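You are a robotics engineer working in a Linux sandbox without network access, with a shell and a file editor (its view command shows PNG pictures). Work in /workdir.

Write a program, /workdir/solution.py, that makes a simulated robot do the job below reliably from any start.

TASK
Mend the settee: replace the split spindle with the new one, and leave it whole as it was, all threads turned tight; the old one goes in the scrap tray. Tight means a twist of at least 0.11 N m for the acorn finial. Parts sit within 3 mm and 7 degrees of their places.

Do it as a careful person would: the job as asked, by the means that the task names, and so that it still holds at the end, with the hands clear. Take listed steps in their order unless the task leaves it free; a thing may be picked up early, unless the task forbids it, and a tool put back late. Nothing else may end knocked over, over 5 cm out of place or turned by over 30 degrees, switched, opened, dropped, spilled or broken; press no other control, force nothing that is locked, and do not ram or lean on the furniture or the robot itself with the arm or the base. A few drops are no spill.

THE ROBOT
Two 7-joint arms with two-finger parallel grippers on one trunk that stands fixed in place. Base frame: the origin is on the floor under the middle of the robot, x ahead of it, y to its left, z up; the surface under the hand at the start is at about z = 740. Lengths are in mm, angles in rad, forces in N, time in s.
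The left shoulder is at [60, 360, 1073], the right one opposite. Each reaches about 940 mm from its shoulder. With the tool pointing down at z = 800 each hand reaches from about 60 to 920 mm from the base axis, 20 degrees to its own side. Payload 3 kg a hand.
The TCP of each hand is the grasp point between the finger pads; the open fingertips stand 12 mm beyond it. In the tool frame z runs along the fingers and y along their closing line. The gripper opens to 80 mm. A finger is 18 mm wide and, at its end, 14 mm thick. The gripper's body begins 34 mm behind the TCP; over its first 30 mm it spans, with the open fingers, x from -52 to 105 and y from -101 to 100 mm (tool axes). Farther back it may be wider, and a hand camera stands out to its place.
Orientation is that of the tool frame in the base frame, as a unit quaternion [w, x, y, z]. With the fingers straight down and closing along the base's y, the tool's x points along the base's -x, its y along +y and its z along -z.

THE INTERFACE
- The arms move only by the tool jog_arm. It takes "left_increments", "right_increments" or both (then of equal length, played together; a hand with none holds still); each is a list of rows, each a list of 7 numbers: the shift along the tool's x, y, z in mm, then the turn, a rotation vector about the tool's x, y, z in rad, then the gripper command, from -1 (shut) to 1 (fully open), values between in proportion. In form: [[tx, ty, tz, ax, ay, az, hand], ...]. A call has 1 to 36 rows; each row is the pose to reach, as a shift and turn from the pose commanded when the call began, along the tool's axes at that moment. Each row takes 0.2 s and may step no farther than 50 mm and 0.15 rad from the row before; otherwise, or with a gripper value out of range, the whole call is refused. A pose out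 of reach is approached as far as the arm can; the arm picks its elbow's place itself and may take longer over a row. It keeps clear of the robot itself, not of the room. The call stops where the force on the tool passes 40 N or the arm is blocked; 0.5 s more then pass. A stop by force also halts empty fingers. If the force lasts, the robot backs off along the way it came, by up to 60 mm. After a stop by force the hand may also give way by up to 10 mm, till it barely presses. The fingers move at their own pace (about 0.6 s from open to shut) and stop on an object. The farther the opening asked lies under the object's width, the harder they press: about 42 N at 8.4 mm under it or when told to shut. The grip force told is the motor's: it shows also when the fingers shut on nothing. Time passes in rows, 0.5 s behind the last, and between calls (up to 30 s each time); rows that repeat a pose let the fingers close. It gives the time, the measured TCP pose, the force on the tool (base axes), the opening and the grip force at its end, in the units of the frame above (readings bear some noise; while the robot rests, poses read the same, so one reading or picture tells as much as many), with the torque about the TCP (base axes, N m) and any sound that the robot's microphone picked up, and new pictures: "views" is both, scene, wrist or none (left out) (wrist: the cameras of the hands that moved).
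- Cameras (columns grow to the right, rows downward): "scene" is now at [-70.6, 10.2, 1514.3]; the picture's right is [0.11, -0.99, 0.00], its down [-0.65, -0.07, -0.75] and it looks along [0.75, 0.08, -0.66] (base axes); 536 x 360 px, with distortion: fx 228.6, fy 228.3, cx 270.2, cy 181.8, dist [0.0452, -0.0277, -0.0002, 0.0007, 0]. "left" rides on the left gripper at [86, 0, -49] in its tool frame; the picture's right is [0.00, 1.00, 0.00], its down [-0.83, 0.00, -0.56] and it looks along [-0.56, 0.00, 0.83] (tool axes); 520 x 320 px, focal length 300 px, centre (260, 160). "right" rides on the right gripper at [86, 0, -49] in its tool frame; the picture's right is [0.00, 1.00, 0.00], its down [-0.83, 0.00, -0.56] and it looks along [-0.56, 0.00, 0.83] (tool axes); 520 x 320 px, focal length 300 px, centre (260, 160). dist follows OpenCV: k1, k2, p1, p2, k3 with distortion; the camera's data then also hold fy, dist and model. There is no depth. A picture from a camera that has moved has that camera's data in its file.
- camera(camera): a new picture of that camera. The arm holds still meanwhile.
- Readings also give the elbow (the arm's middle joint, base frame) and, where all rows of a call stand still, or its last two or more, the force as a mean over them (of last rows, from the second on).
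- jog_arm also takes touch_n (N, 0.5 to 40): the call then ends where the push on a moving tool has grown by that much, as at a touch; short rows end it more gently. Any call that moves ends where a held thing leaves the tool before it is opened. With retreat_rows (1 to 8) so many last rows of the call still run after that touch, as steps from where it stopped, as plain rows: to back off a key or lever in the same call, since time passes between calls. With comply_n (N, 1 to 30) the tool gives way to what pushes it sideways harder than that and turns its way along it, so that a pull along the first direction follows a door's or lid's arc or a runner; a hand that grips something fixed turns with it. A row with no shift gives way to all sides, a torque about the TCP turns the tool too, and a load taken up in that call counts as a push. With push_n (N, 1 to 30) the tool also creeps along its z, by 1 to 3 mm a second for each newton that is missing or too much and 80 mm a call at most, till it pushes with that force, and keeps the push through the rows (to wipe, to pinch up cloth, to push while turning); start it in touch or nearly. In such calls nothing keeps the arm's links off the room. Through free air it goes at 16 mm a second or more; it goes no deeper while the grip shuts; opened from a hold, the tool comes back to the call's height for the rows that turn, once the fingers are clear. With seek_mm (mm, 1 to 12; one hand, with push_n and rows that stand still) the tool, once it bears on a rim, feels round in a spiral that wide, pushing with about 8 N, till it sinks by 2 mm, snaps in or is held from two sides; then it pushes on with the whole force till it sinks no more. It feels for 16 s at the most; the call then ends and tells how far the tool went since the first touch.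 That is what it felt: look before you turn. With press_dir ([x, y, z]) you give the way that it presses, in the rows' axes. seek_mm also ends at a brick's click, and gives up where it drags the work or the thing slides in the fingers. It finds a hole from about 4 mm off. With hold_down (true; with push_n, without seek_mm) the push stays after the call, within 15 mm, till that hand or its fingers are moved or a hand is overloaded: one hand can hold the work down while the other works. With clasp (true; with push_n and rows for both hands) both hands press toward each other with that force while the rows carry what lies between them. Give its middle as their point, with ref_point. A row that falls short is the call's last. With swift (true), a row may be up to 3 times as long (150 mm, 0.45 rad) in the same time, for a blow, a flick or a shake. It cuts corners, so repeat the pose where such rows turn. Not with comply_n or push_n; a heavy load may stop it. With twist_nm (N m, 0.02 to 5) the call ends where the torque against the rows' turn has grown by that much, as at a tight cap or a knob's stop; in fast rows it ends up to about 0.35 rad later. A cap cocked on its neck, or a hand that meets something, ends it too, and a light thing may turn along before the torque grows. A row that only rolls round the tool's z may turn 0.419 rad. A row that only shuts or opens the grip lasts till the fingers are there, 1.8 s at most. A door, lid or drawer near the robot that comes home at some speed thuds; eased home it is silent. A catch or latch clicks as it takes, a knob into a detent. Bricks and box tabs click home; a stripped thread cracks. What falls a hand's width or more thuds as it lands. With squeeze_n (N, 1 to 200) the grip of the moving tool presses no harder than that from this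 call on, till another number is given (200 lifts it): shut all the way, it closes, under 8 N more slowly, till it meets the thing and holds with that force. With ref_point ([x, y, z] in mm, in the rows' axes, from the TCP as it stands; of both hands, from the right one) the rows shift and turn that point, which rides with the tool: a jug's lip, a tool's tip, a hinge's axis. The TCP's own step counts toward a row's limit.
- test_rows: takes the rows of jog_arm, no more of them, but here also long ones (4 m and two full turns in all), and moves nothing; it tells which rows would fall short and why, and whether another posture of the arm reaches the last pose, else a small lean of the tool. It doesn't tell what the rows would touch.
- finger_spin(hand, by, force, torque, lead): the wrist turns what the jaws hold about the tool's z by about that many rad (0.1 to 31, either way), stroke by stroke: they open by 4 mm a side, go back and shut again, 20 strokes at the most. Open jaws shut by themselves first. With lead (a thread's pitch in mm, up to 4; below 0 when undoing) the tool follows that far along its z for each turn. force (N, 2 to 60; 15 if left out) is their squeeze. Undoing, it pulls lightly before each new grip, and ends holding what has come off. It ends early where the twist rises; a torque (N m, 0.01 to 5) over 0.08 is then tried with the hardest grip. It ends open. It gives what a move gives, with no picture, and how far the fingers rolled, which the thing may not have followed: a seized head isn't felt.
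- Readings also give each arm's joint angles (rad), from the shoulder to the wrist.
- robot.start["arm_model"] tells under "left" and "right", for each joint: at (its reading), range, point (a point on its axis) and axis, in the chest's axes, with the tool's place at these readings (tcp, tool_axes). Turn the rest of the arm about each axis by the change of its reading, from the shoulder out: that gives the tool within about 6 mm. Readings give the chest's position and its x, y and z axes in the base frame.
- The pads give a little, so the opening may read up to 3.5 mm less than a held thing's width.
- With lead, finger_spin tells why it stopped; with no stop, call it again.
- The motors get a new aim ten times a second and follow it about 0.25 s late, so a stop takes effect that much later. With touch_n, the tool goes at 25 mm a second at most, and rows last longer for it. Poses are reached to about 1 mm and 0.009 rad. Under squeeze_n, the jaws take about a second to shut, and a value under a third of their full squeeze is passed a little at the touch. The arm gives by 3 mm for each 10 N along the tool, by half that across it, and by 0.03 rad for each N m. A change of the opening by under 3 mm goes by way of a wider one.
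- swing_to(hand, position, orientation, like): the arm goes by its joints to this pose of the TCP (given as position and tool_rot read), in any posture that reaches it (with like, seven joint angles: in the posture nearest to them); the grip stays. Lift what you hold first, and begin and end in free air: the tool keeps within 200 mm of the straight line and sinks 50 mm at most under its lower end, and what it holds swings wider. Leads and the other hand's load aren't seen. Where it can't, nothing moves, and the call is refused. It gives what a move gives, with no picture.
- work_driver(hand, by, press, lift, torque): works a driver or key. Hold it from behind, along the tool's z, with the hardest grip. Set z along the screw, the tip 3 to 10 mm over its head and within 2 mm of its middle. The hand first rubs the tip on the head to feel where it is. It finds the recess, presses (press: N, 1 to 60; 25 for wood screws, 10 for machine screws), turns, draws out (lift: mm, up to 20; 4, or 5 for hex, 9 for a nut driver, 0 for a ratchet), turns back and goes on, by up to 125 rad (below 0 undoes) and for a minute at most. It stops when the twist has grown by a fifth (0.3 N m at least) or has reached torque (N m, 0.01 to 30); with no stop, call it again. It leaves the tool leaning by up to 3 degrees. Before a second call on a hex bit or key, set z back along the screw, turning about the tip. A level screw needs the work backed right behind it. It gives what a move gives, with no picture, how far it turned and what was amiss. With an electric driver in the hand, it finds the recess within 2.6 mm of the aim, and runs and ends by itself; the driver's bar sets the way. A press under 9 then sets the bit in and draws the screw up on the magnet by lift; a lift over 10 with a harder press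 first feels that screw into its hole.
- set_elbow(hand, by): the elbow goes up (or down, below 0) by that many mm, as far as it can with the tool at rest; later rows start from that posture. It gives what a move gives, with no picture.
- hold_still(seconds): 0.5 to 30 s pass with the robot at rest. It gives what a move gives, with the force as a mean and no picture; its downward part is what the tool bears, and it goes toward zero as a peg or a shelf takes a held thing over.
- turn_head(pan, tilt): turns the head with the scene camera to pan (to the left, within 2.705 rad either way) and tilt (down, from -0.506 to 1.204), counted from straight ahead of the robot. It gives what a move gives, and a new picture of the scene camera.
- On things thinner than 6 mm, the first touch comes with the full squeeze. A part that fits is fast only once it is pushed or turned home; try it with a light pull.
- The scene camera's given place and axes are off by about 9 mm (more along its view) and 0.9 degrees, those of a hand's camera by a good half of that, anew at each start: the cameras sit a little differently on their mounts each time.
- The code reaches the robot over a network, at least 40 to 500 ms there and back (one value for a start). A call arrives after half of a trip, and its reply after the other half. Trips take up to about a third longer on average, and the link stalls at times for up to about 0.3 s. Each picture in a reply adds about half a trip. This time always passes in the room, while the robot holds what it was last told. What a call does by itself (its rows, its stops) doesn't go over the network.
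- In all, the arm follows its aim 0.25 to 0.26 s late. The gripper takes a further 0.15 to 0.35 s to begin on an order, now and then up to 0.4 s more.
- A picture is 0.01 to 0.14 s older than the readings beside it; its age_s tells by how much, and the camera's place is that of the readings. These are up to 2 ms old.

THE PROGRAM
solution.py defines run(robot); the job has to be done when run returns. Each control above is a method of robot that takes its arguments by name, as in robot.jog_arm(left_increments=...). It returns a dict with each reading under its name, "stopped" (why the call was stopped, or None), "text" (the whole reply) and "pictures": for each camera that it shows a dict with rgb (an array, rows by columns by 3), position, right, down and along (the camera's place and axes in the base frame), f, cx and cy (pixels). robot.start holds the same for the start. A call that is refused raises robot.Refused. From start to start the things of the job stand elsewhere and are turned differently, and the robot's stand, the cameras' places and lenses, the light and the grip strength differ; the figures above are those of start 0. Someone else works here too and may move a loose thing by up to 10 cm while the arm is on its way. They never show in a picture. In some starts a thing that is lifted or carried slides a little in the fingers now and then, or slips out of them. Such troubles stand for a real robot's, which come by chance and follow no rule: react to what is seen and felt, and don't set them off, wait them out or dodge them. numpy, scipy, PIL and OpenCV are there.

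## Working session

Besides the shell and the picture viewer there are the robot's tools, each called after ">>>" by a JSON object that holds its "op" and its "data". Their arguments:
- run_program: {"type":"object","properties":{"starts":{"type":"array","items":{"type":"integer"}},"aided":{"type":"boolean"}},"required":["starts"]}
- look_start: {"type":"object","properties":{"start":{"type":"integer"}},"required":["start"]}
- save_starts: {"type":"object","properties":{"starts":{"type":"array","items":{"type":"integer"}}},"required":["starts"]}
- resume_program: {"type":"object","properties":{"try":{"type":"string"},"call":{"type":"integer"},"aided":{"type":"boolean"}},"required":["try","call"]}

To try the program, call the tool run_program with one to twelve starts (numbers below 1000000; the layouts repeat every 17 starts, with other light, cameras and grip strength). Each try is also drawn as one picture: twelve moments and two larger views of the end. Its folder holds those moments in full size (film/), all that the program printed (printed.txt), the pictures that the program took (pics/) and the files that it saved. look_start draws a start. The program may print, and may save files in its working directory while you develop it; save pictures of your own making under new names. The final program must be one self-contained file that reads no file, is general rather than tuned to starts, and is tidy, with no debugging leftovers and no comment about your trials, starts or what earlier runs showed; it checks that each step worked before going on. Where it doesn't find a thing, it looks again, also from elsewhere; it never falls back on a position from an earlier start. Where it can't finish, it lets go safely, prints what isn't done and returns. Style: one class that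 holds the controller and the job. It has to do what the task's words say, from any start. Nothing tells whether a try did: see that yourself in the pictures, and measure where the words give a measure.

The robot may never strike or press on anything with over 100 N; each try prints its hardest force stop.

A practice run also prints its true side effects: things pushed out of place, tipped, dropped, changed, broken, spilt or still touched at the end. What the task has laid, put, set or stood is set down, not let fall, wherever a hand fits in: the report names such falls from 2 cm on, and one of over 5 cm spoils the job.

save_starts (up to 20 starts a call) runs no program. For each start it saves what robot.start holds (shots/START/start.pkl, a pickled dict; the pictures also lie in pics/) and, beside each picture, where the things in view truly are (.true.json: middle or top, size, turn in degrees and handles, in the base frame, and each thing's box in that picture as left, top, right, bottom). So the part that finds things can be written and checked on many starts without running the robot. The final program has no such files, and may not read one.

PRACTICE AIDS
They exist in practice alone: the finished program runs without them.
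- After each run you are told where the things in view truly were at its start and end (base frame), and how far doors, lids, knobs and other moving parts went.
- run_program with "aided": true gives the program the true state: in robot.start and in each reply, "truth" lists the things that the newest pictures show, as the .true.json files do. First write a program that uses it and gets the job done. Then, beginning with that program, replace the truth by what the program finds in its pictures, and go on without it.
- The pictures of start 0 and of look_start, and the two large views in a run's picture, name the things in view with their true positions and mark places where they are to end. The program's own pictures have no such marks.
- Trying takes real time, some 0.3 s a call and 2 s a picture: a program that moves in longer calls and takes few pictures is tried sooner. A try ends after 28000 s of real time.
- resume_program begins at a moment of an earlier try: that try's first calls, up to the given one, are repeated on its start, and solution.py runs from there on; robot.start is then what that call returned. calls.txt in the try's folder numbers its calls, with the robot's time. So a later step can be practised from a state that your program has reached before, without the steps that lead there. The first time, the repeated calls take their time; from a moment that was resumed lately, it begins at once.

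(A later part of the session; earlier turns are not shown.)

```bash
cd /workdir; ls; ls src dev runs; cat mk.sh; cat src/*.py
```

```text
dev
mk.sh
pics
rect.py
runs
shapefit.py
sheet.py
shots
solution.py
src
start0
v
dev:
base.py
e1.py
e10.py
e11.py
e12.py
e13.py
e2.py
e3.py
e4.py
e5.py
e6.py
e7.py
e8.py
e9.py
head.py
kin.py
survey.py

runs:
002_start4
003_start4
004_start4
005_start4
006_start4
007_start4
008_start4
009_start4
010_start4
011_start4
012_start4
013_start3
014_start0
014_start8
015_start4

src:
a_head.py
b_geom.py
c_model.py
d_vision.py
#!/bin/bash
cat "$@" > /workdir/solution.py
"""Mend the settee: swap its split arm spindle for the new one.

One finial is eased and the other taken off.  That frees the arm rest to be lifted off the
split spindle and swung aside on its post, with the bobbin and the crest rail left in place.
The spindles are swapped, and the same steps are then taken backwards.

Parts are located by fitting a 3-D model of them to the colour edges in the hand cameras'
pictures; the same fit calibrates those cameras.  Lengths are in mm and angles in rad.
"""
from collections import Counter, namedtuple

import cv2
import numpy as np
from scipy import ndimage
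from scipy.optimize import least_squares
from scipy.spatial.transform import Rotation

# ---------------------------------------------------------------------------- geometry

UP = np.array([0.0, 0.0, 1.0])


def unit(v):
    v = np.asarray(v, float)
    return v / np.linalg.norm(v, axis=-1, keepdims=True)


def wrap(angle):
    return (angle + np.pi) % (2 * np.pi) - np.pi


def turn(x=0.0, y=0.0, z=0.0):
    """The rotation matrix of a rotation vector."""
    return cv2.Rodrigues(np.array([x, y, z], float))[0]


def turn_of(R):
    """The rotation vector of a rotation matrix."""
    return Rotation.from_matrix(R).as_rotvec()


def frame(position=(0, 0, 0), R=np.eye(3)):
    T = np.eye(4)
    T[:3, :3], T[:3, 3] = R, position
    return T


def apply(T, points):
    return np.asarray(points, float) @ T[:3, :3].T + T[:3, 3]


def shifted(T, shift):
    return frame(T[:3, 3] + shift, T[:3, :3])


def backed(T, distance):
    """A tool pose drawn back along its fingers."""
    return shifted(T, -distance * T[:3, 2])


def tool_at(position, heading, lean=0.0):
    """A tool pose with the fingers down, leant so that they point towards the heading."""
    return frame(position, turn(z=heading) @ turn(y=np.pi - lean))


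# ---------------------------------------------------------------------------- the parts

Shape = namedtuple("Shape", "rings low high holds")
Piece = namedtuple("Piece", "name shape paint pose")
BLUE, PLAIN, WARM, HIDDEN = 1, 0, -1, 9     # the first three: the sign of blue minus red


def lathe(*profile):
    """A turned shape, from (height, radius) pairs."""
    z, r = np.array(profile, float).T
    a = np.arange(24) * np.pi / 12
    rings = np.stack([np.outer(r, np.cos(a)), np.outer(r, np.sin(a)), np.outer(z, a ** 0)], -1)
    return Shape(rings, rings.min((0, 1)), rings.max((0, 1)),
                 lambda P: np.hypot(P[..., 0], P[..., 1]) <= np.interp(P[..., 2], z, r))


def plank(x, y, z, cut=0.0):
    """A box over three ranges, with its upright corners cut off by so much."""
    (x0, x1), (y0, y1) = x, y
    outline = [(x0, y0), (x1, y0), (x1, y1), (x0, y1)]
    if cut:
        outline = [(x0 + cut, y0), (x1 - cut, y0), (x1, y0 + cut), (x1, y1 - cut),
                   (x1 - cut, y1), (x0 + cut, y1), (x0, y1 - cut), (x0, y0 + cut)]
    rings = np.array([[(*corner, height) for corner in outline] for height in z], float)
    return Shape(rings, rings.min((0, 1)), rings.max((0, 1)),
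                 lambda P: np.minimum(P[..., 0] - x0, x1 - P[..., 0])
                 + np.minimum(P[..., 1] - y0, y1 - P[..., 1]) >= cut)


# ---------------------------------------------------------------------------- pictures

View = namedtuple("View", "camera rgb tone pose focal centre dist blinds")


def make_view(camera, picture, blinds=()):
    """A picture with its camera's data; blinds are pieces that block the sight."""
    rgb = picture["rgb"].astype(np.float32)
    axes = np.column_stack([picture["right"], picture["down"], picture["along"]])
    pose = frame(picture["position"], Rotation.from_matrix(axes).as_matrix())
    focal = np.array([picture["f"], picture.get("fy", picture["f"])])
    return View(camera, rgb, rgb[..., 2] - rgb[..., 0], pose, focal,
                np.array([picture["cx"], picture["cy"]]) - 0.5,
                np.array(picture.get("dist", np.zeros(5)), float), list(blinds))


def remounted(view, error):
    """The view with its camera shifted and turned, in its own axes, by six numbers."""
    return view._replace(pose=view.pose @ frame(error[:3], turn(*error[3:6])))


def project(view, points):
    """The pixels of points; those behind the camera fall far outside the picture."""
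    local = (np.asarray(points, float) - view.pose[:3, 3]) @ view.pose[:3, :3]
    flat = local[..., :2] / np.maximum(local[..., 2:], 1e-3)
    if view.dist.any():
        r2 = np.minimum((flat ** 2).sum(-1, keepdims=True), 2.5)
        flat = flat * (1 + view.dist[0] * r2 + view.dist[1] * r2 ** 2 + view.dist[4] * r2 ** 3)
    return flat * view.focal + view.centre


def rays(view, pixels):
    """The directions in which pixels look."""
    flat = (np.asarray(pixels, float).reshape(-1, 2) - view.centre) / view.focal
    if view.dist.any():
        flat = cv2.undistortPoints(flat[:, None], np.eye(3), view.dist)[:, 0]
    return np.column_stack([flat, np.ones(len(flat))]) @ view.pose[:3, :3].T


def on_level(view, pixels, height):
    """Where the rays of pixels meet a level plane."""
    ways = rays(view, pixels)
    eye = view.pose[:3, 3]
    return eye + ways * (height - eye[2]) / np.minimum(ways[:, 2:], -1e-3)


def in_picture(view, pixels, border=0):
    rows, columns = view.tone.shape
    return ((pixels >= border) & (pixels <= np.array([columns, rows]) - 1 - border)).all(-1)


def sample(image, pixels):
    return ndimage.map_coordinates(image, [pixels[..., 1], pixels[..., 0]], order=1, mode="nearest")


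def first_hits(eye, ways, pieces):
    """For each ray, the number of the piece that it meets first (or -1), and how far along."""
    which, depth = np.full(len(ways), -1), np.full(len(ways), np.inf)
    for number, piece in enumerate(pieces):
        R = piece.pose[:3, :3]
        start, local = (eye - piece.pose[:3, 3]) @ R, ways @ R + 1e-12
        a, b = (piece.shape.low - start) / local, (piece.shape.high - start) / local
        enter, leave = np.minimum(a, b).max(1), np.maximum(a, b).min(1)
        near = np.flatnonzero((enter < leave) & (enter > 0) & (enter < depth))
        along = enter[near, None] + (leave - enter)[near, None] * np.linspace(0, 1, 20)
        inside = piece.shape.holds(start + along[..., None] * local[near, None])
        met = np.where(inside, along, np.inf).min(1)
        nearer = met < depth[near]
        which[near[nearer]], depth[near[nearer]] = number, met[nearer]
    return which, depth


def vertices(pieces):
    return np.vstack([apply(piece.pose, piece.shape.rings.reshape(-1, 3)) for piece in pieces])


def rim_edges(piece, eye):
    """The mesh edges that lie on a piece's outline, as pairs of vertex numbers."""
    rings = piece.shape.rings
    eye = (eye - piece.pose[:3, 3]) @ piece.pose[:3, :3]
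    normals = np.cross(np.roll(rings, -1, 1)[:-1] - rings[:-1], rings[1:] - rings[:-1])
    faces = np.vstack([eye[2] < rings[:1, :, 2], ((eye - rings[:-1]) * normals).sum(-1) > 0,
                       eye[2] > rings[-1:, :, 2]])
    number = np.arange(rings[..., 0].size).reshape(rings.shape[:2])
    around = faces[:-1] != faces[1:]
    upward = (faces != np.roll(faces, 1, 1))[1:-1]
    return np.vstack([np.column_stack([number[around], np.roll(number, -1, 1)[around]]),
                      np.column_stack([number[:-1][upward], number[1:][upward]])])


def outline(view, pieces, spacing=2.5):
    """Points on the model's visible colour edges.

    Each has its mesh edge, its share along that, its pixel, the outward normal there,
    the number of its piece, and the sign of the step in tone from outside to inside.
    """
    eye = view.pose[:3, 3]
    starts = np.cumsum([0] + [piece.shape.rings[..., 0].size for piece in pieces])
    found = [rim_edges(piece, eye) + start for piece, start in zip(pieces, starts)]
    edges = np.vstack(found)
    owner = np.repeat(np.arange(len(pieces)), [len(part) for part in found])
    corners = vertices(pieces)
    span = np.diff(project(view, corners[edges]), axis=1)[:, 0]
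    total = np.cumsum(np.minimum(np.linalg.norm(span, axis=1), 900))
    marks = np.arange(spacing / 2, total[-1], spacing)
    k = np.searchsorted(total, marks)
    share = ((total[k] - marks) / np.diff(total, prepend=0)[k])[:, None]
    pixels = project(view, corners[edges[k, 0]] * share + corners[edges[k, 1]] * (1 - share))
    keep = in_picture(view, pixels, 4)
    k, share, pixels = k[keep], share[keep], pixels[keep]
    normals = unit(span[k]) @ [[0, 1], [-1, 0]]
    beside = pixels + np.array([-3.0, -0.8, 0.8, 3.0])[:, None, None] * normals
    scene = list(pieces) + view.blinds
    hits = first_hits(eye, rays(view, beside), scene)[0].reshape(4, -1)
    flip = hits[1] != owner[k]
    normals[flip], hits[:, flip] = -normals[flip], hits[::-1, flip]
    paint = np.array([piece.paint for piece in scene] + [PLAIN])[hits]
    keep = ((hits[1] == owner[k]) & (paint[1] != paint[2]) & (paint != HIDDEN).all(0)
            & (paint[0] == paint[1]) & (paint[2] == paint[3]))
    return (edges[k][keep], share[keep], pixels[keep], normals[keep], owner[k][keep],
            np.sign(paint[1] - paint[2])[keep])


def edge_offsets(view, pixels, normals, signs, reach):
    """How far out along each normal the expected step in tone lies, and how strong it is."""
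    steps = np.arange(-reach - 3, reach + 3.1, 0.5)
    line = pixels[:, None] + steps[:, None] * normals[:, None]
    across = (normals @ [[0, 1], [-1, 0]])[:, None]
    tone = sum(sample(view.tone, line + side * across) for side in (-1, 0, 1)) / 3
    slope = -2 * signs[:, None] * ndimage.gaussian_filter1d(tone, 1.6, axis=1, order=1)
    merit = slope * np.exp(-0.5 * (steps / reach) ** 2)
    k = merit[:, 6:-6].argmax(1) + 6
    before, peak, after = (slope[np.arange(len(k)), k + side] for side in (-1, 0, 1))
    nudge = np.clip(0.5 * (before - after) / np.minimum(before - 2 * peak + after, -1e-6), -1, 1)
    real = peak + 0.05 * np.abs(peak) >= np.maximum(before, after)
    return steps[k] + 0.5 * nudge, np.where(real, peak, 0)


Fit = namedtuple("Fit", "x found expected scatter")


def fit_model(views, build, guess, spread, reaches=(9, 5, 3, 2), mounts=None):
    """Adjust the numbers x, from a guess with its spread, till build(x) matches the views.

    mounts(x, view) may give a view's camera error.  The result counts, for each name of a
    piece, the outline points that were expected and those that were found.
    """
    guess, spread = np.array(guess, float), np.array(spread, float)

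    def placed(x):
        return [remounted(view, mounts(x, view)) if mounts else view for view in views]

    def misfits(x):
        corners = vertices(build(x))
        out = []
        for view, (edges, share, normals, seen, *_) in zip(placed(x), matches):
            points = corners[edges[:, 0]] * share + corners[edges[:, 1]] * (1 - share)
            out.append(((project(view, points) - seen) * normals).sum(1))
        return np.concatenate(out)

    x = guess
    for reach in reaches:
        pieces, matches = build(x), []
        for view in placed(x):
            edges, share, pixels, normals, owner, signs = outline(view, pieces)
            offset, strength = edge_offsets(view, pixels, normals, signs, reach)
            matches.append((edges, share, normals, pixels + offset[:, None] * normals, strength, owner))
        strength = np.concatenate([match[4] for match in matches])
        trust = np.clip((strength - 2.5) / 8, 0, 1)
        for _ in range(3):
            weight = np.sqrt(trust / (1 + (misfits(x) / (0.3 * reach)) ** 2)) / (0.5 * reach)
            x = guess + spread * least_squares(
                lambda u: np.concatenate([weight * misfits(guess + spread * u), u]),
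                (x - guess) / spread, method="lm", max_nfev=2 * len(x) + 3).x
    miss = np.abs(misfits(x))
    good = (strength > 3.5) & (miss < 1.2)
    names = np.array([piece.name for piece in pieces])[np.concatenate([m[5] for m in matches])]
    return Fit(x, Counter(names[good]), Counter(names), np.median(miss[good]) if good.any() else 9.0)


def match(fit, *names):
    """The share of the named pieces' outline (of all, with no names) that was found."""
    names = names or fit.expected
    return sum(fit.found[name] for name in names) / (sum(fit.expected[name] for name in names) + 5)
```

```bash
cd /workdir; cat dev/kin.py dev/head.py dev/base.py dev/survey.py; cat shapefit.py
```

```text
def forward(model, q):
    """Joint points, joint axes, TCP and tool axes for a batch of joint angles (chest frame)."""
    q = np.atleast_2d(q)
    R = np.tile(np.eye(3), (len(q), 1, 1))
    t = np.zeros((len(q), 3))
    points, axes = [], []
    for j in range(7):
        axis = unit(model["axis"][j])
        point = np.array(model["point"][j])
        points.append(R @ point + t)
        axes.append(R @ axis)
        R = R @ Rotation.from_rotvec(np.outer(q[:, j] - model["at"][j], axis)).as_matrix()
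        t = points[-1] - R @ point
    tool = R @ np.array(model["tool_axes"]).T
    return np.stack(points, 1), np.stack(axes, 1), R @ np.array(model["tcp"]) + t, tool


def inverse(model, p, R):
    """Elbow-up joint angles for a batch of tool poses (chest frame), and which were reached."""
    low, high = np.array(model["range"]).T
    offset = p - model["point"][0]
    bearing = np.arctan2(offset[:, 1], offset[:, 0])
    heading = np.arctan2(-R[:, 0, 1], R[:, 1, 1])
    q = np.tile([0.0, 0.2, 0.0, 1.7, 0.0, 1.2, 0.0], (len(p), 1))
    q[:, 0] = bearing * np.sign(model["axis"][0][2])
    middle = (low[6] + high[6]) / 2
    q[:, 6] = middle + wrap((bearing - heading) * np.sign(model["axis"][0][2]) - middle)
    for step in range(40):
        points, axes, tcp, tool = forward(model, q)
        turn = Rotation.from_matrix(R @ tool.transpose(0, 2, 1)).as_rotvec()
        error = np.hstack([(p - tcp) / 400, turn])
        J = np.concatenate([np.cross(axes, tcp[:, None] - points) / 400, axes], 2)
        inv = J @ np.linalg.inv(J.transpose(0, 2, 1) @ J + 1e-3 * np.eye(6))
        pull = -q * [0.0, 0.0, 0.5, 0.0, 0.08, 0.0, 0.0] * (step < 30)
        error -= np.einsum("nji,nj->ni", J, pull)
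        q = np.clip(q + np.clip(pull + np.einsum("nji,ni->nj", inv, error), -0.3, 0.3),
                    low + 0.08, high - 0.08)
    return q, np.linalg.norm(error, axis=1) < 3e-3
import numpy as np, cv2
from scipy.spatial.transform import Rotation
def unit(v):
    v=np.asarray(v,float); return v/np.linalg.norm(v,axis=-1,keepdims=True)
def wrap(a): return (a+np.pi)%(2*np.pi)-np.pi
import numpy as np, cv2, pickle, time
from scipy.spatial.transform import Rotation as Rot

def quat_R(q): return Rot.from_quat([q[1],q[2],q[3],q[0]]).as_matrix()
def R_quat(R):
    q=Rot.from_matrix(R).as_quat(); return [float(q[3]),float(q[0]),float(q[1]),float(q[2])]
def Rz(a): return Rot.from_rotvec([0,0,a]).as_matrix()
def Ry(a): return Rot.from_rotvec([0,a,0]).as_matrix()
def Rx(a): return Rot.from_rotvec([a,0,0]).as_matrix()
DOWN=np.diag([-1.,1.,-1.])
CAM_P=np.array([86.,0,-49]); CAM_R=np.array([[0,1,0],[-0.8263,0,-0.5632],[-0.5632,0,0.8263]]).T
def down(yaw=0.,pitch=0.): return Rz(yaw)@Ry(-pitch)@DOWN
def cam_pose(target,dist,az,el):
    """tool pose so that the camera looks at target, heading az, el below the horizon"""
    R=down(az,np.radians(55.72)-el)
    al=R@CAM_R[:,2]
    c=np.array(target,float)-al*dist
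    return c-R@CAM_P,R
class B:
    def __init__(s,robot):
        s.r=robot; s.last=robot.start; s.grip={'left':1.,'right':1.}; s.shots=[]
        s.cmd={h:s.pose(h) for h in s.grip}
        np.set_printoptions(precision=2,suppress=True)
        for h in s.grip:
            o=s.last[h+'_opening']
            s.grip[h]=1. if o>78 else (-1. if s.last[h+'_finger_force']>3 else o/40-1)
    def pose(s,h): return np.array(s.last[h+'_position'],float),quat_R(s.last[h+'_tool_rot'])
    def call(s,name,**k):
        s.last=getattr(s.r,name)(**k)
        known=('time','left_','right_','chest','head pan','left joints','right joints','stopped')
        ex=[l for l in s.last['text'].split('\n') if not l.startswith(known)]
        if ex: print('  >>',name,ex)
        if name in('finger_spin','swing_to'): s.cmd[k['hand']]=s.pose(k['hand'])
        return s.last
    def rows(s,h,p,R,step=40.,astep=0.14,grip=None):
        p0,R0=s.cmd[h]
        d=R0.T@(np.array(p,float)-p0); rv=Rot.from_matrix(R0.T@R).as_rotvec()
        n=int(max(1,np.ceil(np.linalg.norm(d)/step),np.ceil(np.linalg.norm(rv)/astep)))
        g=s.grip[h] if grip is None else grip
        return [[*map(float,d*k/n),*map(float,rv*k/n),float(g)] for k in range(1,n+1)]
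    def move(s,h,p,R=None,step=40.,astep=0.14,grip=None,hold=0,**k):
        if R is None: R=s.cmd[h][1]
        if grip is not None: s.grip[h]=grip
        while True:
            rows=s.rows(h,p,R,step,astep)
            rows+= [rows[-1]]*hold
            r=s.call('jog_arm',**{h+'_increments':rows[:36]},**k)
            p0,R0=s.cmd[h]; l=rows[:36][-1]
            s.cmd[h]=s.pose(h) if (r['stopped'] or 'push_n' in k or 'comply_n' in k) else (p0+R0@np.array(l[:3]),R0@Rot.from_rotvec(l[3:6]).as_matrix())
            if len(rows)<=36 or r['stopped']: break
        if r['stopped']: print('STOP',h,r['stopped'])
        return r
    def rel(s,h,d,**k):
        p,R=s.cmd[h]; return s.move(h,p+np.array(d,float),R,**k)
    def set_grip(s,h,g,n=1,**k):
        s.grip[h]=g
        return s.call('jog_arm',**{h+'_increments':[[0,0,0,0,0,0,float(g)]]*n},**k)
    def shot(s,h,tag=''):
        r=s.r.camera(camera=h); pic=r['pictures'][h]
        s.shots.append(dict(tag=tag,pic=pic,hand=h,pose=s.pose(h) if h!='scene' else None,truth=r.get('truth')))
        return pic
    def save(s,name): pickle.dump(s.shots,open(name,'wb'))
    def show(s,h,tag=''):
        r=s.last
        print(f"[{r['time']:.1f}] {tag} p",r[h+'_position'],'F',r[h+'_wrist_force'],'T',r[h+'_ft_torque'],'op',r[h+'_opening'],'gf',r[h+'_finger_force'],'stop',r['stopped'])
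    def tr(s,h,*names,shot=True):
        if shot: s.shot(h)
        T=s.shots[-1]['truth'] if shot else s.last.get('truth')
        print('   ',[(t['name'],t.get('centre'),t['yaw'],t.get('tilt'),t.get('foot_top_z')) for t in T if t['name'] in names])
    def extra(s):
        known=('time','left_','right_','chest','head pan','left joints','right joints')
        print('   text:',[l for l in s.last['text'].split('\n') if not l.startswith(known)])
    def settle(s,h,tol=0.7,n=5):
        p,R=s.cmd[h]
        for i in range(n):
            pm,Rm=s.pose(h); e=pm-p; er=Rot.from_matrix(Rm@R.T).as_rotvec()
            if np.linalg.norm(e)<tol and np.linalg.norm(er)<0.006: break
            s.cmd[h]=(p+0.6*e,Rot.from_rotvec(0.6*er).as_matrix()@R); s.move(h,p,R)
    def z(s,h,*names):
        s.shot(h); T=s.shots[-1]['truth']
        print('    ',' | '.join(f"{t['name'][:6]} {t['centre'][0]:.0f},{t['centre'][1]:.0f} z{t['foot_top_z'][0]:.0f}-{t['foot_top_z'][1]:.0f} y{t['yaw']:.0f} t{t['tilt']}" for t in T if t['name'] in names))
    def show(s,h,tag=''):
        r=s.last
        print(f"[{r['time']:.1f}] {tag} p",r[h+'_position'],'F',r.get(h+'_mean force',r[h+'_wrist_force']),'T',r[h+'_ft_torque'],'op',r[h+'_opening'],(r['stopped'] or '')[:60])
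def run(robot):
    b=B(robot); M=robot.start['arm_model']; C=np.array(robot.start['chest position'])
    th=robot.start['truth']
    seat=[t for t in th if t['name']=='settee seat'][0]
    c=np.array(seat['centre']); a=np.radians(seat['yaw']); az=a+np.pi/2
    W=lambda x,y,z: np.array([*(c+Rz(a)@np.array([x,y,0]))[:2],z])
    def sw(h,p,R):
        q,ok=inverse(M[h],np.array([p],float)-C,np.array([R]))
        if not ok[0] or q[0,3]>2.75 or q[0,5]<0.2: print('skip',h,p,q); return False
        try: b.call('swing_to',hand=h,position=[float(v) for v in p],orientation=R_quat(R),like=[float(v) for v in q[0]])
        except robot.Refused as e: print('refused',e); return False
        return True
    def view(h,tgt,d,aa,el,tag):
        p,R=cam_pose(tgt,d,aa,el)
        if sw(h,p,R): b.shot(h,tag); b.shots[-1]['opening']=b.last[h+'_opening']
    sw('left',[400,500,1120],down(0)); sw('right',[400,-500,1120],down(0)); b.shot('scene','scene')
    for h,s in(('right',1),('left',-1)):
        for d,aa,el in [(340,0,0.8),(320,0.8*s,0.7),(300,1.6*s,0.9),(300,0.5*s,1.35),(320,-0.7*s,1.0)]:
            view(h,W(0,0,880),d,aa,el,'wide')
        if CLOSE:
            view(h,W(105*s,40,940),150,az+0.3*s,0.55,'close')
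            view(h,W(105*s,40,940),170,az+1.0*s,0.3,'close')
            view(h,W(105*s,0,880),210,az+1.2*s,0.25,'close')
            view(h,W(105*s,-40,850),150,az+1.0*s,0.15,'close')
            view(h,W(105*s,-40,850),170,az+0.3*s,0.1,'close')
            view(h,W(60*s,-40,830),230,az+0.2*s,0.2,'close')
            view(h,W(60*s,0,880),280,az+0.2*s,0.5,'close')
        sw(h,[400,-500*s,1120],down(0))
    b.save('shots.pkl')
CLOSE=True
import pickle,sys,time
exec(''.join(open('src/'+f).read() for f in ['a_head.py','b_geom.py','c_model.py','d_vision.py']))
np.set_printoptions(precision=2,suppress=True,linewidth=170)
def finger_blinds(pose,opening):
    p,R=pose; T=frame(p,R); o=opening/2
    return [Piece('finger',plank((-12,12),sorted((s*(o-3),s*(o+32))),(-45,14)),HIDDEN,T) for s in(-1,1)]
P0=dict(seat=[122,56,68,84],rail=[127,11,192,214],arm=[13,56,130,142,7],legxy=[100,38],
 legz=[38,50,55],legr=[6.5,12,8.5,11],
 stubz=[4,7,13,19,39,42],stubr=[9,7,11,11.2,6.5,9],
 bobz=[4,8,18,32,42,46],bobr=[9,7,9.8,9.8,7,9],
 rodz=[4,8,35,65,100,104],rodr=[6,5,8,7.8,5,6],rodx=[21,63],
 spz=[4,7,15,25,39,42],spr=[7.5,6.3,9.4,9.2,5.5,7.5],
 finz=[5,8,13,22,35],finr=[10.5,8.5,14,14,2],bar=[36,3.5,3])
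keys=list(P0); sl={}; n=0
for k in keys: sl[k]=slice(n,n+len(P0[k])); n+=len(P0[k])
def turned(z,r,h): return lathe((0,r[0]),*zip(z,r),(h,r[-1]))
from functools import lru_cache
@lru_cache(64)
def parts(v):
    v=np.array(v); P={k:v[sl[k]] for k in keys}; L=[]
    def add(n,s,paint,pos,R=np.eye(3)): L.append(Piece(n,s,paint,frame(pos,R)))
    a,b,z0,z1=P['seat']; add('seat',plank((-a,a),(-b,b),(z0,z1)),BLUE,(0,0,0))
    a,b,c,d=P['rail']; add('rail',plank((-a,a),(-b,b),(c,d)),BLUE,(0,40,0))
    lz,lr=P['legz'],P['legr']; leg=lathe((0,lr[0]),(lz[0],lr[1]),(lz[1],lr[2]),(lz[2],lr[3]),(68,lr[3]))
    lx,ly=P['legxy']; bz,br,br2=P['bar']
    add('bar',lathe((-lx,br2),(lx,br2)),BLUE,(0,0,bz),turn(y=np.pi/2))
    for s in(-1,1):
        a,b,c,d,e=P['arm']; add('arm',plank((-a,a),(-b,b),(c,d),e),BLUE,(105*s,0,0))
        for t in(-1,1): add('leg',leg,BLUE,(lx*s,ly*t,0))
        add('bar',lathe((-ly,br),(ly,br)),BLUE,(lx*s,0,bz),turn(x=np.pi/2))
        add('stub',turned(P['stubz'],P['stubr'],46),BLUE,(105*s,40,84))
        add('bob',turned(P['bobz'],P['bobr'],50),WARM,(105*s,40,142))
        add('fin',lathe((0,P['finr'][0]),*zip(P['finz'],P['finr'])),WARM,(105*s,40,214))
        for x in P['rodx']: add('rod',turned(P['rodz'],P['rodr'],108),BLUE,(x*s,40,84))
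        add('sp',turned(P['spz'],P['spr'],46),BLUE if s<0 else PLAIN,(105*s,-40,84))
    return L
def draw(view,pieces,sc=2):
    e,sh,px,nr,ow,sg=outline(view,pieces); off,st=edge_offsets(view,px,nr,sg,2)
    im=cv2.resize(np.clip(view.rgb[:,:,::-1]*1.2,0,255).astype(np.uint8),None,fx=sc,fy=sc,interpolation=cv2.INTER_CUBIC)
    for p,o,s in zip(px,off,st):
        c=(0,255,0) if s>3.5 and abs(o)<0.6 else (0,255,255) if s>3.5 and abs(o)<1.2 else (0,0,255)
        q=((p+.5)*sc).astype(int); im[q[1]-1:q[1]+1,q[0]-1:q[0]+1]=c
    return cv2.rotate(im,cv2.ROTATE_180)
if __name__=='__main__':
    shape=np.concatenate([P0[k] for k in keys]).astype(float)
    runs=[]
    for d in sys.argv[1:]:
        S=[s for s in pickle.load(open(d+'/shots.pkl','rb')) if s['hand']!='scene']
        t=[t for s in S for t in s['truth'] if t['name']=='settee seat'][0]
        V=[make_view(s['hand'],s['pic'],finger_blinds(s['pose'],80)) for s in S]
        runs.append([V,np.array([*t['centre'][:2],740,np.radians(t['yaw'])]+[0]*12),[s['tag'] for s in S],t])
    def world(x,v): 
        T=frame(x[:3],turn(z=x[3])); return [p._replace(pose=T@p.pose) for p in parts(tuple(v))]
    mounts=lambda x,v: x[4:10] if v.camera=='left' else x[10:16]
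    sp=[5,5,3,.03]+[4,4,4,.01,.01,.01]*2
    for r in runs:
        t=time.time(); f=fit_model([v for v,g in zip(r[0],r[2]) if g=='wide'],lambda x:world(x,shape),r[1],sp,mounts=mounts); r[1]=f.x
        print(r[3]['centre'],r[3]['yaw'],f.x[:3],np.degrees(f.x[3]),f.x[4:].reshape(2,6)*[1,1,1,1e3,1e3,1e3],match(f),f.scatter,time.time()-t)
    for r in runs:
        g=np.concatenate([r[1],shape]); 
        f=fit_model(r[0],lambda x:world(x,x[16:]),g,sp+[1.5]*n,reaches=(4,3,2,2),mounts=mounts); r[1]=f.x[:16]; v=f.x[16:]
        print(f.x[:3],np.degrees(f.x[3]),f.x[4:16].reshape(2,6)*[1,1,1,1e3,1e3,1e3],match(f),f.scatter)
        print('; '.join(f'{k} {v[sl[k]].round(1)}' for k in keys)); shape=v
    ims=[draw(remounted(v,mounts(r[1],v)),world(r[1],shape),1.5) for v in r[0]]
    cv2.imwrite('v/s.png',np.vstack([np.hstack([ims[i] for i in row]) for row in([0,5],[7,8],[9,-1])]))
```

```bash
cd /workdir; cat shots/0/pics/*scene*.true.json | head -c 5000; echo; cat dev/e10.py dev/e11.py dev/e12.py dev/e13.py; python3 -c "
import pickle
s=pickle.load(open('shots/0/start.pkl','rb'))
print(s.keys()); print(s['arm_model'])"
```

```text
{"time_s": 0.0, "things": [{"name": "settee seat", "centre": [683.0, 82.0, 851.0], "size": [244.0, 112.0, 222.0], "yaw": -59.0, "tilt": 0, "foot_top_z": [740.0, 962.0], "box": [241, 173, 300, 218]}, {"name": "long back rod", "centre": [685.0, 156.0, 878.0], "size": [16.0, 16.0, 130.0], "yaw": -59.0, "tilt": 0, "foot_top_z": [813.0, 943.0], "box": [252, 172, 256, 190]}, {"name": "long back rod", "centre": [706.0, 120.0, 878.0], "size": [16.0, 16.0, 130.0], "yaw": -59.0, "tilt": 0, "foot_top_z": [813.0, 943.0], "box": [261, 169, 264, 188]}, {"name": "long back rod", "centre": [728.0, 84.0, 878.0], "size": [16.0, 16.0, 130.0], "yaw": -59.0, "tilt": 0, "foot_top_z":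 [813.0, 943.0], "box": [269, 167, 273, 185]}, {"name": "long back rod", "centre": [749.0, 48.0, 878.0], "size": [16.0, 16.0, 130.0], "yaw": -59.0, "tilt": 0, "foot_top_z": [813.0, 943.0], "box": [278, 164, 282, 183]}, {"name": "spindle", "centre": [595.0, 151.0, 847.0], "size": [19.0, 19.0, 68.0], "yaw": -59.0, "tilt": 0, "foot_top_z": [813.0, 881.0], "box": [249, 194, 254, 204]}, {"name": "spindle", "centre": [642.0, 327.0, 774.0], "size": [19.0, 19.0, 68.0], "yaw": 174.0, "tilt": 0, "foot_top_z": [740.0, 808.0], "box": [214, 195, 218, 206]}, {"name": "arm rest", "centre": [629.0, 172.0, 876.0], "size": [26.0, 112.0, 12.0], "yaw": -59.0, "tilt": 0, "foot_top_z": [870.0, 882.0], "box": [241, 180, 255, 199]}, {"name": "post bobbin", "centre": [663.0, 192.0, 907.0], "size": [19.0, 18.0, 50.0], "yaw": -59.0, "tilt": 0, "foot_top_z": [882.0, 932.0], "box": [242, 173, 247, 183]}, {"name": "arm rest", "centre": [737.0, -8.0, 876.0], "size": [26.0, 112.0, 12.0], "yaw": -59.0, "tilt": 0, "foot_top_z": [870.0, 882.0], "box": [284, 168, 300, 184]}, {"name": "post bobbin", "centre": [771.0, 12.0, 907.0], "size": [19.0, 18.0, 50.0], "yaw": -59.0, "tilt": 0, "foot_top_z": [882.0, 932.0], "box": [286, 162, 290, 170]}, {"name": "crest rail", "centre": [717.0, 102.0, 943.0], "size": [254.0, 22.0, 22.0], "yaw": -59.0, "tilt": 0, "foot_top_z": [932.0, 954.0], "box": [237, 154, 295, 175]}, {"name": "acorn finial", "centre": [663.0, 192.0, 972.0], "size": [28.0, 28.0, 35.0], "yaw": -59.0, "tilt": 0, "foot_top_z": [954.0, 989.0], "box": [239, 161, 247, 169]}, {"name": "acorn finial", "centre": [771.0, 12.0, 972.0], "size": [28.0, 28.0, 35.0], "yaw": -59.0, "tilt": 0, "foot_top_z": [954.0, 989.0], "box": [286, 149, 292, 157]}, {"name": "split spindle", "centre": [702.0, -29.0, 847.0], "size":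 [19.0, 19.0, 68.0], "yaw": -59.0, "tilt": 0, "foot_top_z": [813.0, 881.0], "box": [294, 179, 299, 190]}, {"name": "doll scrap tray", "top": [690.0, -150.0, 744.0], "size": [124.0, 94.0], "yaw": -90.0}]}
def run(robot):
    b=B(robot); h='right'
    W=lambda x,y,z: np.array([477.3+y,6.3-x,z])
    b.move('left',[400,400,1100],down(0))
    def view(tgt,d,aa,el,tag='',up=1090):
        p,R=cam_pose(tgt,d,aa,el)
        p0,_=b.pose(h)
        b.move(h,[p0[0],p0[1],max(up,p0[2])]); b.move(h,[p[0],p[1],max(up,p[2])],R); b.move(h,p,R,step=25,hold=2); b.shot(h,tag)
    b.rel(h,[-30,0,100])
    S=W(105,-40,858); R=down(0,np.radians(25))
    b.move(h,S-R[:,2]*70,R,grip=-0.1); b.settle(h); b.move(h,S,R,step=10); b.settle(h); b.show(h); b.shot(h,'pre')
    b.set_grip(h,-1,squeeze_n=25); b.show(h); b.shot(h,'held')
    b.move(h,S+[0,0,8],step=2,hold=3); b.show(h); b.move(h,S+[0,0,25],step=3,hold=3); b.show(h); b.shot(h,'out'); b.z(h,'split spindle','settee seat')
    b.move(h,[400,-200,1050]); b.move(h,[380,-200,800]); b.move(h,[380,-200,770],step=3,touch_n=2); b.show(h); b.set_grip(h,0.2,2); b.z(h,'split spindle'); b.rel(h,[-20,0,60]); b.set_grip(h,1)
    for tgt,d,aa,el in [(W(0,0,880),360,0,0.7),(W(0,0,880),340,0.8,0.6),(W(0,0,880),330,-0.4,1.1),(W(0,0,880),330,1.5,1.0),(W(0,0,880),330,0.3,1.4)]:
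        view(tgt,d,aa,el,'wide')
    view(W(105,-40,825),120,0,0.95,'hole')
    view(W(105,40,955),120,0.3,0.5,'post')
    view(W(105,40,900),210,0.0,0.0,'side')
    view(W(-105,40,940),210,0.0,0.0,'side')
    view(W(-105,-40,840),150,0.0,0.0,'side')
    view(W(0,0,850),260,0.0,0.05,'side')
    view(W(100,0,840),240,1.5,0.05,'side')
    view([450,-300,757],130,0.0,0.2,'finial')
    view([687,78,774],140,1.2,0.2,'spindle',1120)
    b.rel(h,[0,0,250])
    b.save('shots.pkl')
def run(robot):
    b=B(robot); h='right'
    W=lambda x,y,z: np.array([477.3+y,6.3-x,z])
    b.show(h); b.set_grip(h,1)
    p,R=cam_pose(W(0,0,880),360,0,0.7); print(p)
    p0,_=b.pose(h)
    b.move(h,[p0[0],p0[1],1090]); b.show(h); print(b.last['text']); 
def run(robot):
    b=B(robot); M=robot.start['arm_model']; C=np.array(robot.start['chest position'])
    def sw(h,p,R):
        q,ok=inverse(M[h],np.array([p],float)-C,np.array([R]))
        t=b.last['time']
        try: b.call('swing_to',hand=h,position=[float(v) for v in p],orientation=R_quat(R),like=[float(v) for v in q[0]])
        except robot.Refused as e: print('refused',e)
        print(h,ok,q[0],b.last[h+'_joint angles'],b.pose(h)[0]-p,round(b.last['time']-t,1))
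    sw('right',[700,-250,1050],down(0.0))
    p,R=cam_pose([700,-250,1170],400,-np.pi/2,0.1); sw('left',p,R); b.shot('left'); b.shots[-1]['other']=b.pose('right'); b.shots[-1]['q']=b.last['right_joint angles']
    for a in (np.pi/2,np.pi):
        sw('right',[700,-250,1050],down(a)); b.shot('left'); b.shots[-1]['other']=b.pose('right'); b.shots[-1]['q']=b.last['right_joint angles']
    sw('left',[400,480,1120],down(0))
    sw('right',[760,-100,1020],down(0.3))
    for d in (0,10,20,30,40,50,60):
        r=robot.test_rows(right_increments=[[-d,0,0,0,0,0,1]]); p=np.array([760+d*np.cos(.3),-100+d*np.sin(.3),1020]); print(np.hypot(p[0]-60,p[1]+360),inverse(M['right'],np.array([p])-C,np.array([down(.3)])),r['text'][:130])
    b.save('shots.pkl')
def run(robot):
    b=B(robot); h='right'
    F=np.array([450,-300,759.]); R=down(0)
    b.move(h,F+[0,0,40],R,grip=0.2,hold=1); b.settle(h); b.move(h,F,R,step=10); b.settle(h)
    b.set_grip(h,-1,squeeze_n=25); b.show(h)
    b.move(h,F+[0,0,260],R); P=np.array([517.8+1.2,-97.0-0.8,981.])
    b.move(h,P+[0,0,30],R,hold=1); b.settle(h); b.move(h,P+[0,0,4],R,step=10); b.settle(h); b.show(h); b.z(h,'acorn finial','settee seat')
    b.move(h,P-[0,0,6],R,step=1,touch_n=4); b.show(h); b.z(h,'acorn finial','settee seat')
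    r=b.call('finger_spin',hand=h,by=6.28,lead=1.25,force=25,torque=0.15); b.show(h); b.z(h,'acorn finial','settee seat')
    for i in range(3):
        r=b.call('finger_spin',hand=h,by=31,lead=1.25,force=25,torque=0.15); b.show(h); print(r['stopped']); b.z(h,'acorn finial','settee seat')
        if r['stopped']: break
    print(b.last['right_joint angles'],b.last['text'].split('\n')[-6:])
dict_keys(['stopped', 'text', 'time', 'left_position', 'left_tool_rot', 'left_wrist_force', 'left_ft_torque', 'left_opening', 'left_finger_force', 'left_joint angles', 'left_elbow', 'right_position', 'right_tool_rot', 'right_wrist_force', 'right_ft_torque', 'right_opening', 'right_finger_force', 'right_joint angles', 'right_elbow', 'chest position', 'chest axes', 'head pan, tilt', 'pictures', 'arm_model'])
{'left': {'at': [0.07679, -0.27314, 0.07679, 2.04727, 0.02112, 1.36677, 0.14678], 'range': [[-2.86234, 2.86234], [-1.72788, 1.72788], [-2.86234, 2.86234], [0.10472, 3.03687], [-2.86234, 2.86234], [-0.57596, 3.12414], [-3.64774, 2.07694]], 'point': [[60.0, 360.0, 0.0], [60.0, 360.0, 0.0], [-25.0, 366.5, 304.3], [53.5, 354.2, 326.5], [441.8, 295.1, 329.4], [441.8, 295.1, 329.4], [528.8, 282.3, 222.4]], 'axis': [[0.0, 0.0, -1.0], [0.0768, 0.997, 0.0], [0.269, -0.0207, -0.9629], [0.1502, 0.9884, 0.0207], [-0.9688, 0.1429, 0.2027], [0.1459, 0.9893, -0.0001], [0.0, 0.0001, 1.0]], 'slides': [False, False, False, False, False, False, False], 'tcp': [528.8, 282.3, 122.4], 'tool_axes': [[-1.0, -0.0003, 0.0], [-0.0003, 1.0, -0.0001], [0.0, -0.0001, -1.0]]}, 'right': {'at': [0.19129, 0.07994, 0.09442, 1.60047, -0.0075, 1.46154, 0.28571], 'range': [[-2.86234, 2.86234], [-1.72788, 1.72788], [-2.86234, 2.86234], [0.10472, 3.03687], [-2.86234, 2.86234], [-0.57596, 3.12414], [-3.64774, 2.07694]], 'point':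 [[60.0, -360.0, 0.0], [60.0, -360.0, 0.0], [84.8, -355.2, 315.0], [163.7, -332.0, 308.4], [538.6, -222.3, 348.6], [538.6, -222.3, 348.6], [623.1, -197.5, 241.6]], 'axis': [[0.0, 0.0, 1.0], [-0.19, 0.9818, 0.0], [0.0783, 0.0152, 0.9968], [-0.2815, 0.9595, 0.0075], [0.9536, 0.2806, -0.1089], [-0.2823, 0.9593, 0.0], [0.0001, 0.0, -1.0]], 'slides': [False, False, False, False, False, False, False], 'tcp': [623.1, -197.5, 141.6], 'tool_axes': [[-1.0, -0.0004, -0.0001], [-0.0004, 1.0, 0.0], [0.0001, 0.0, -1.0]]}}
```

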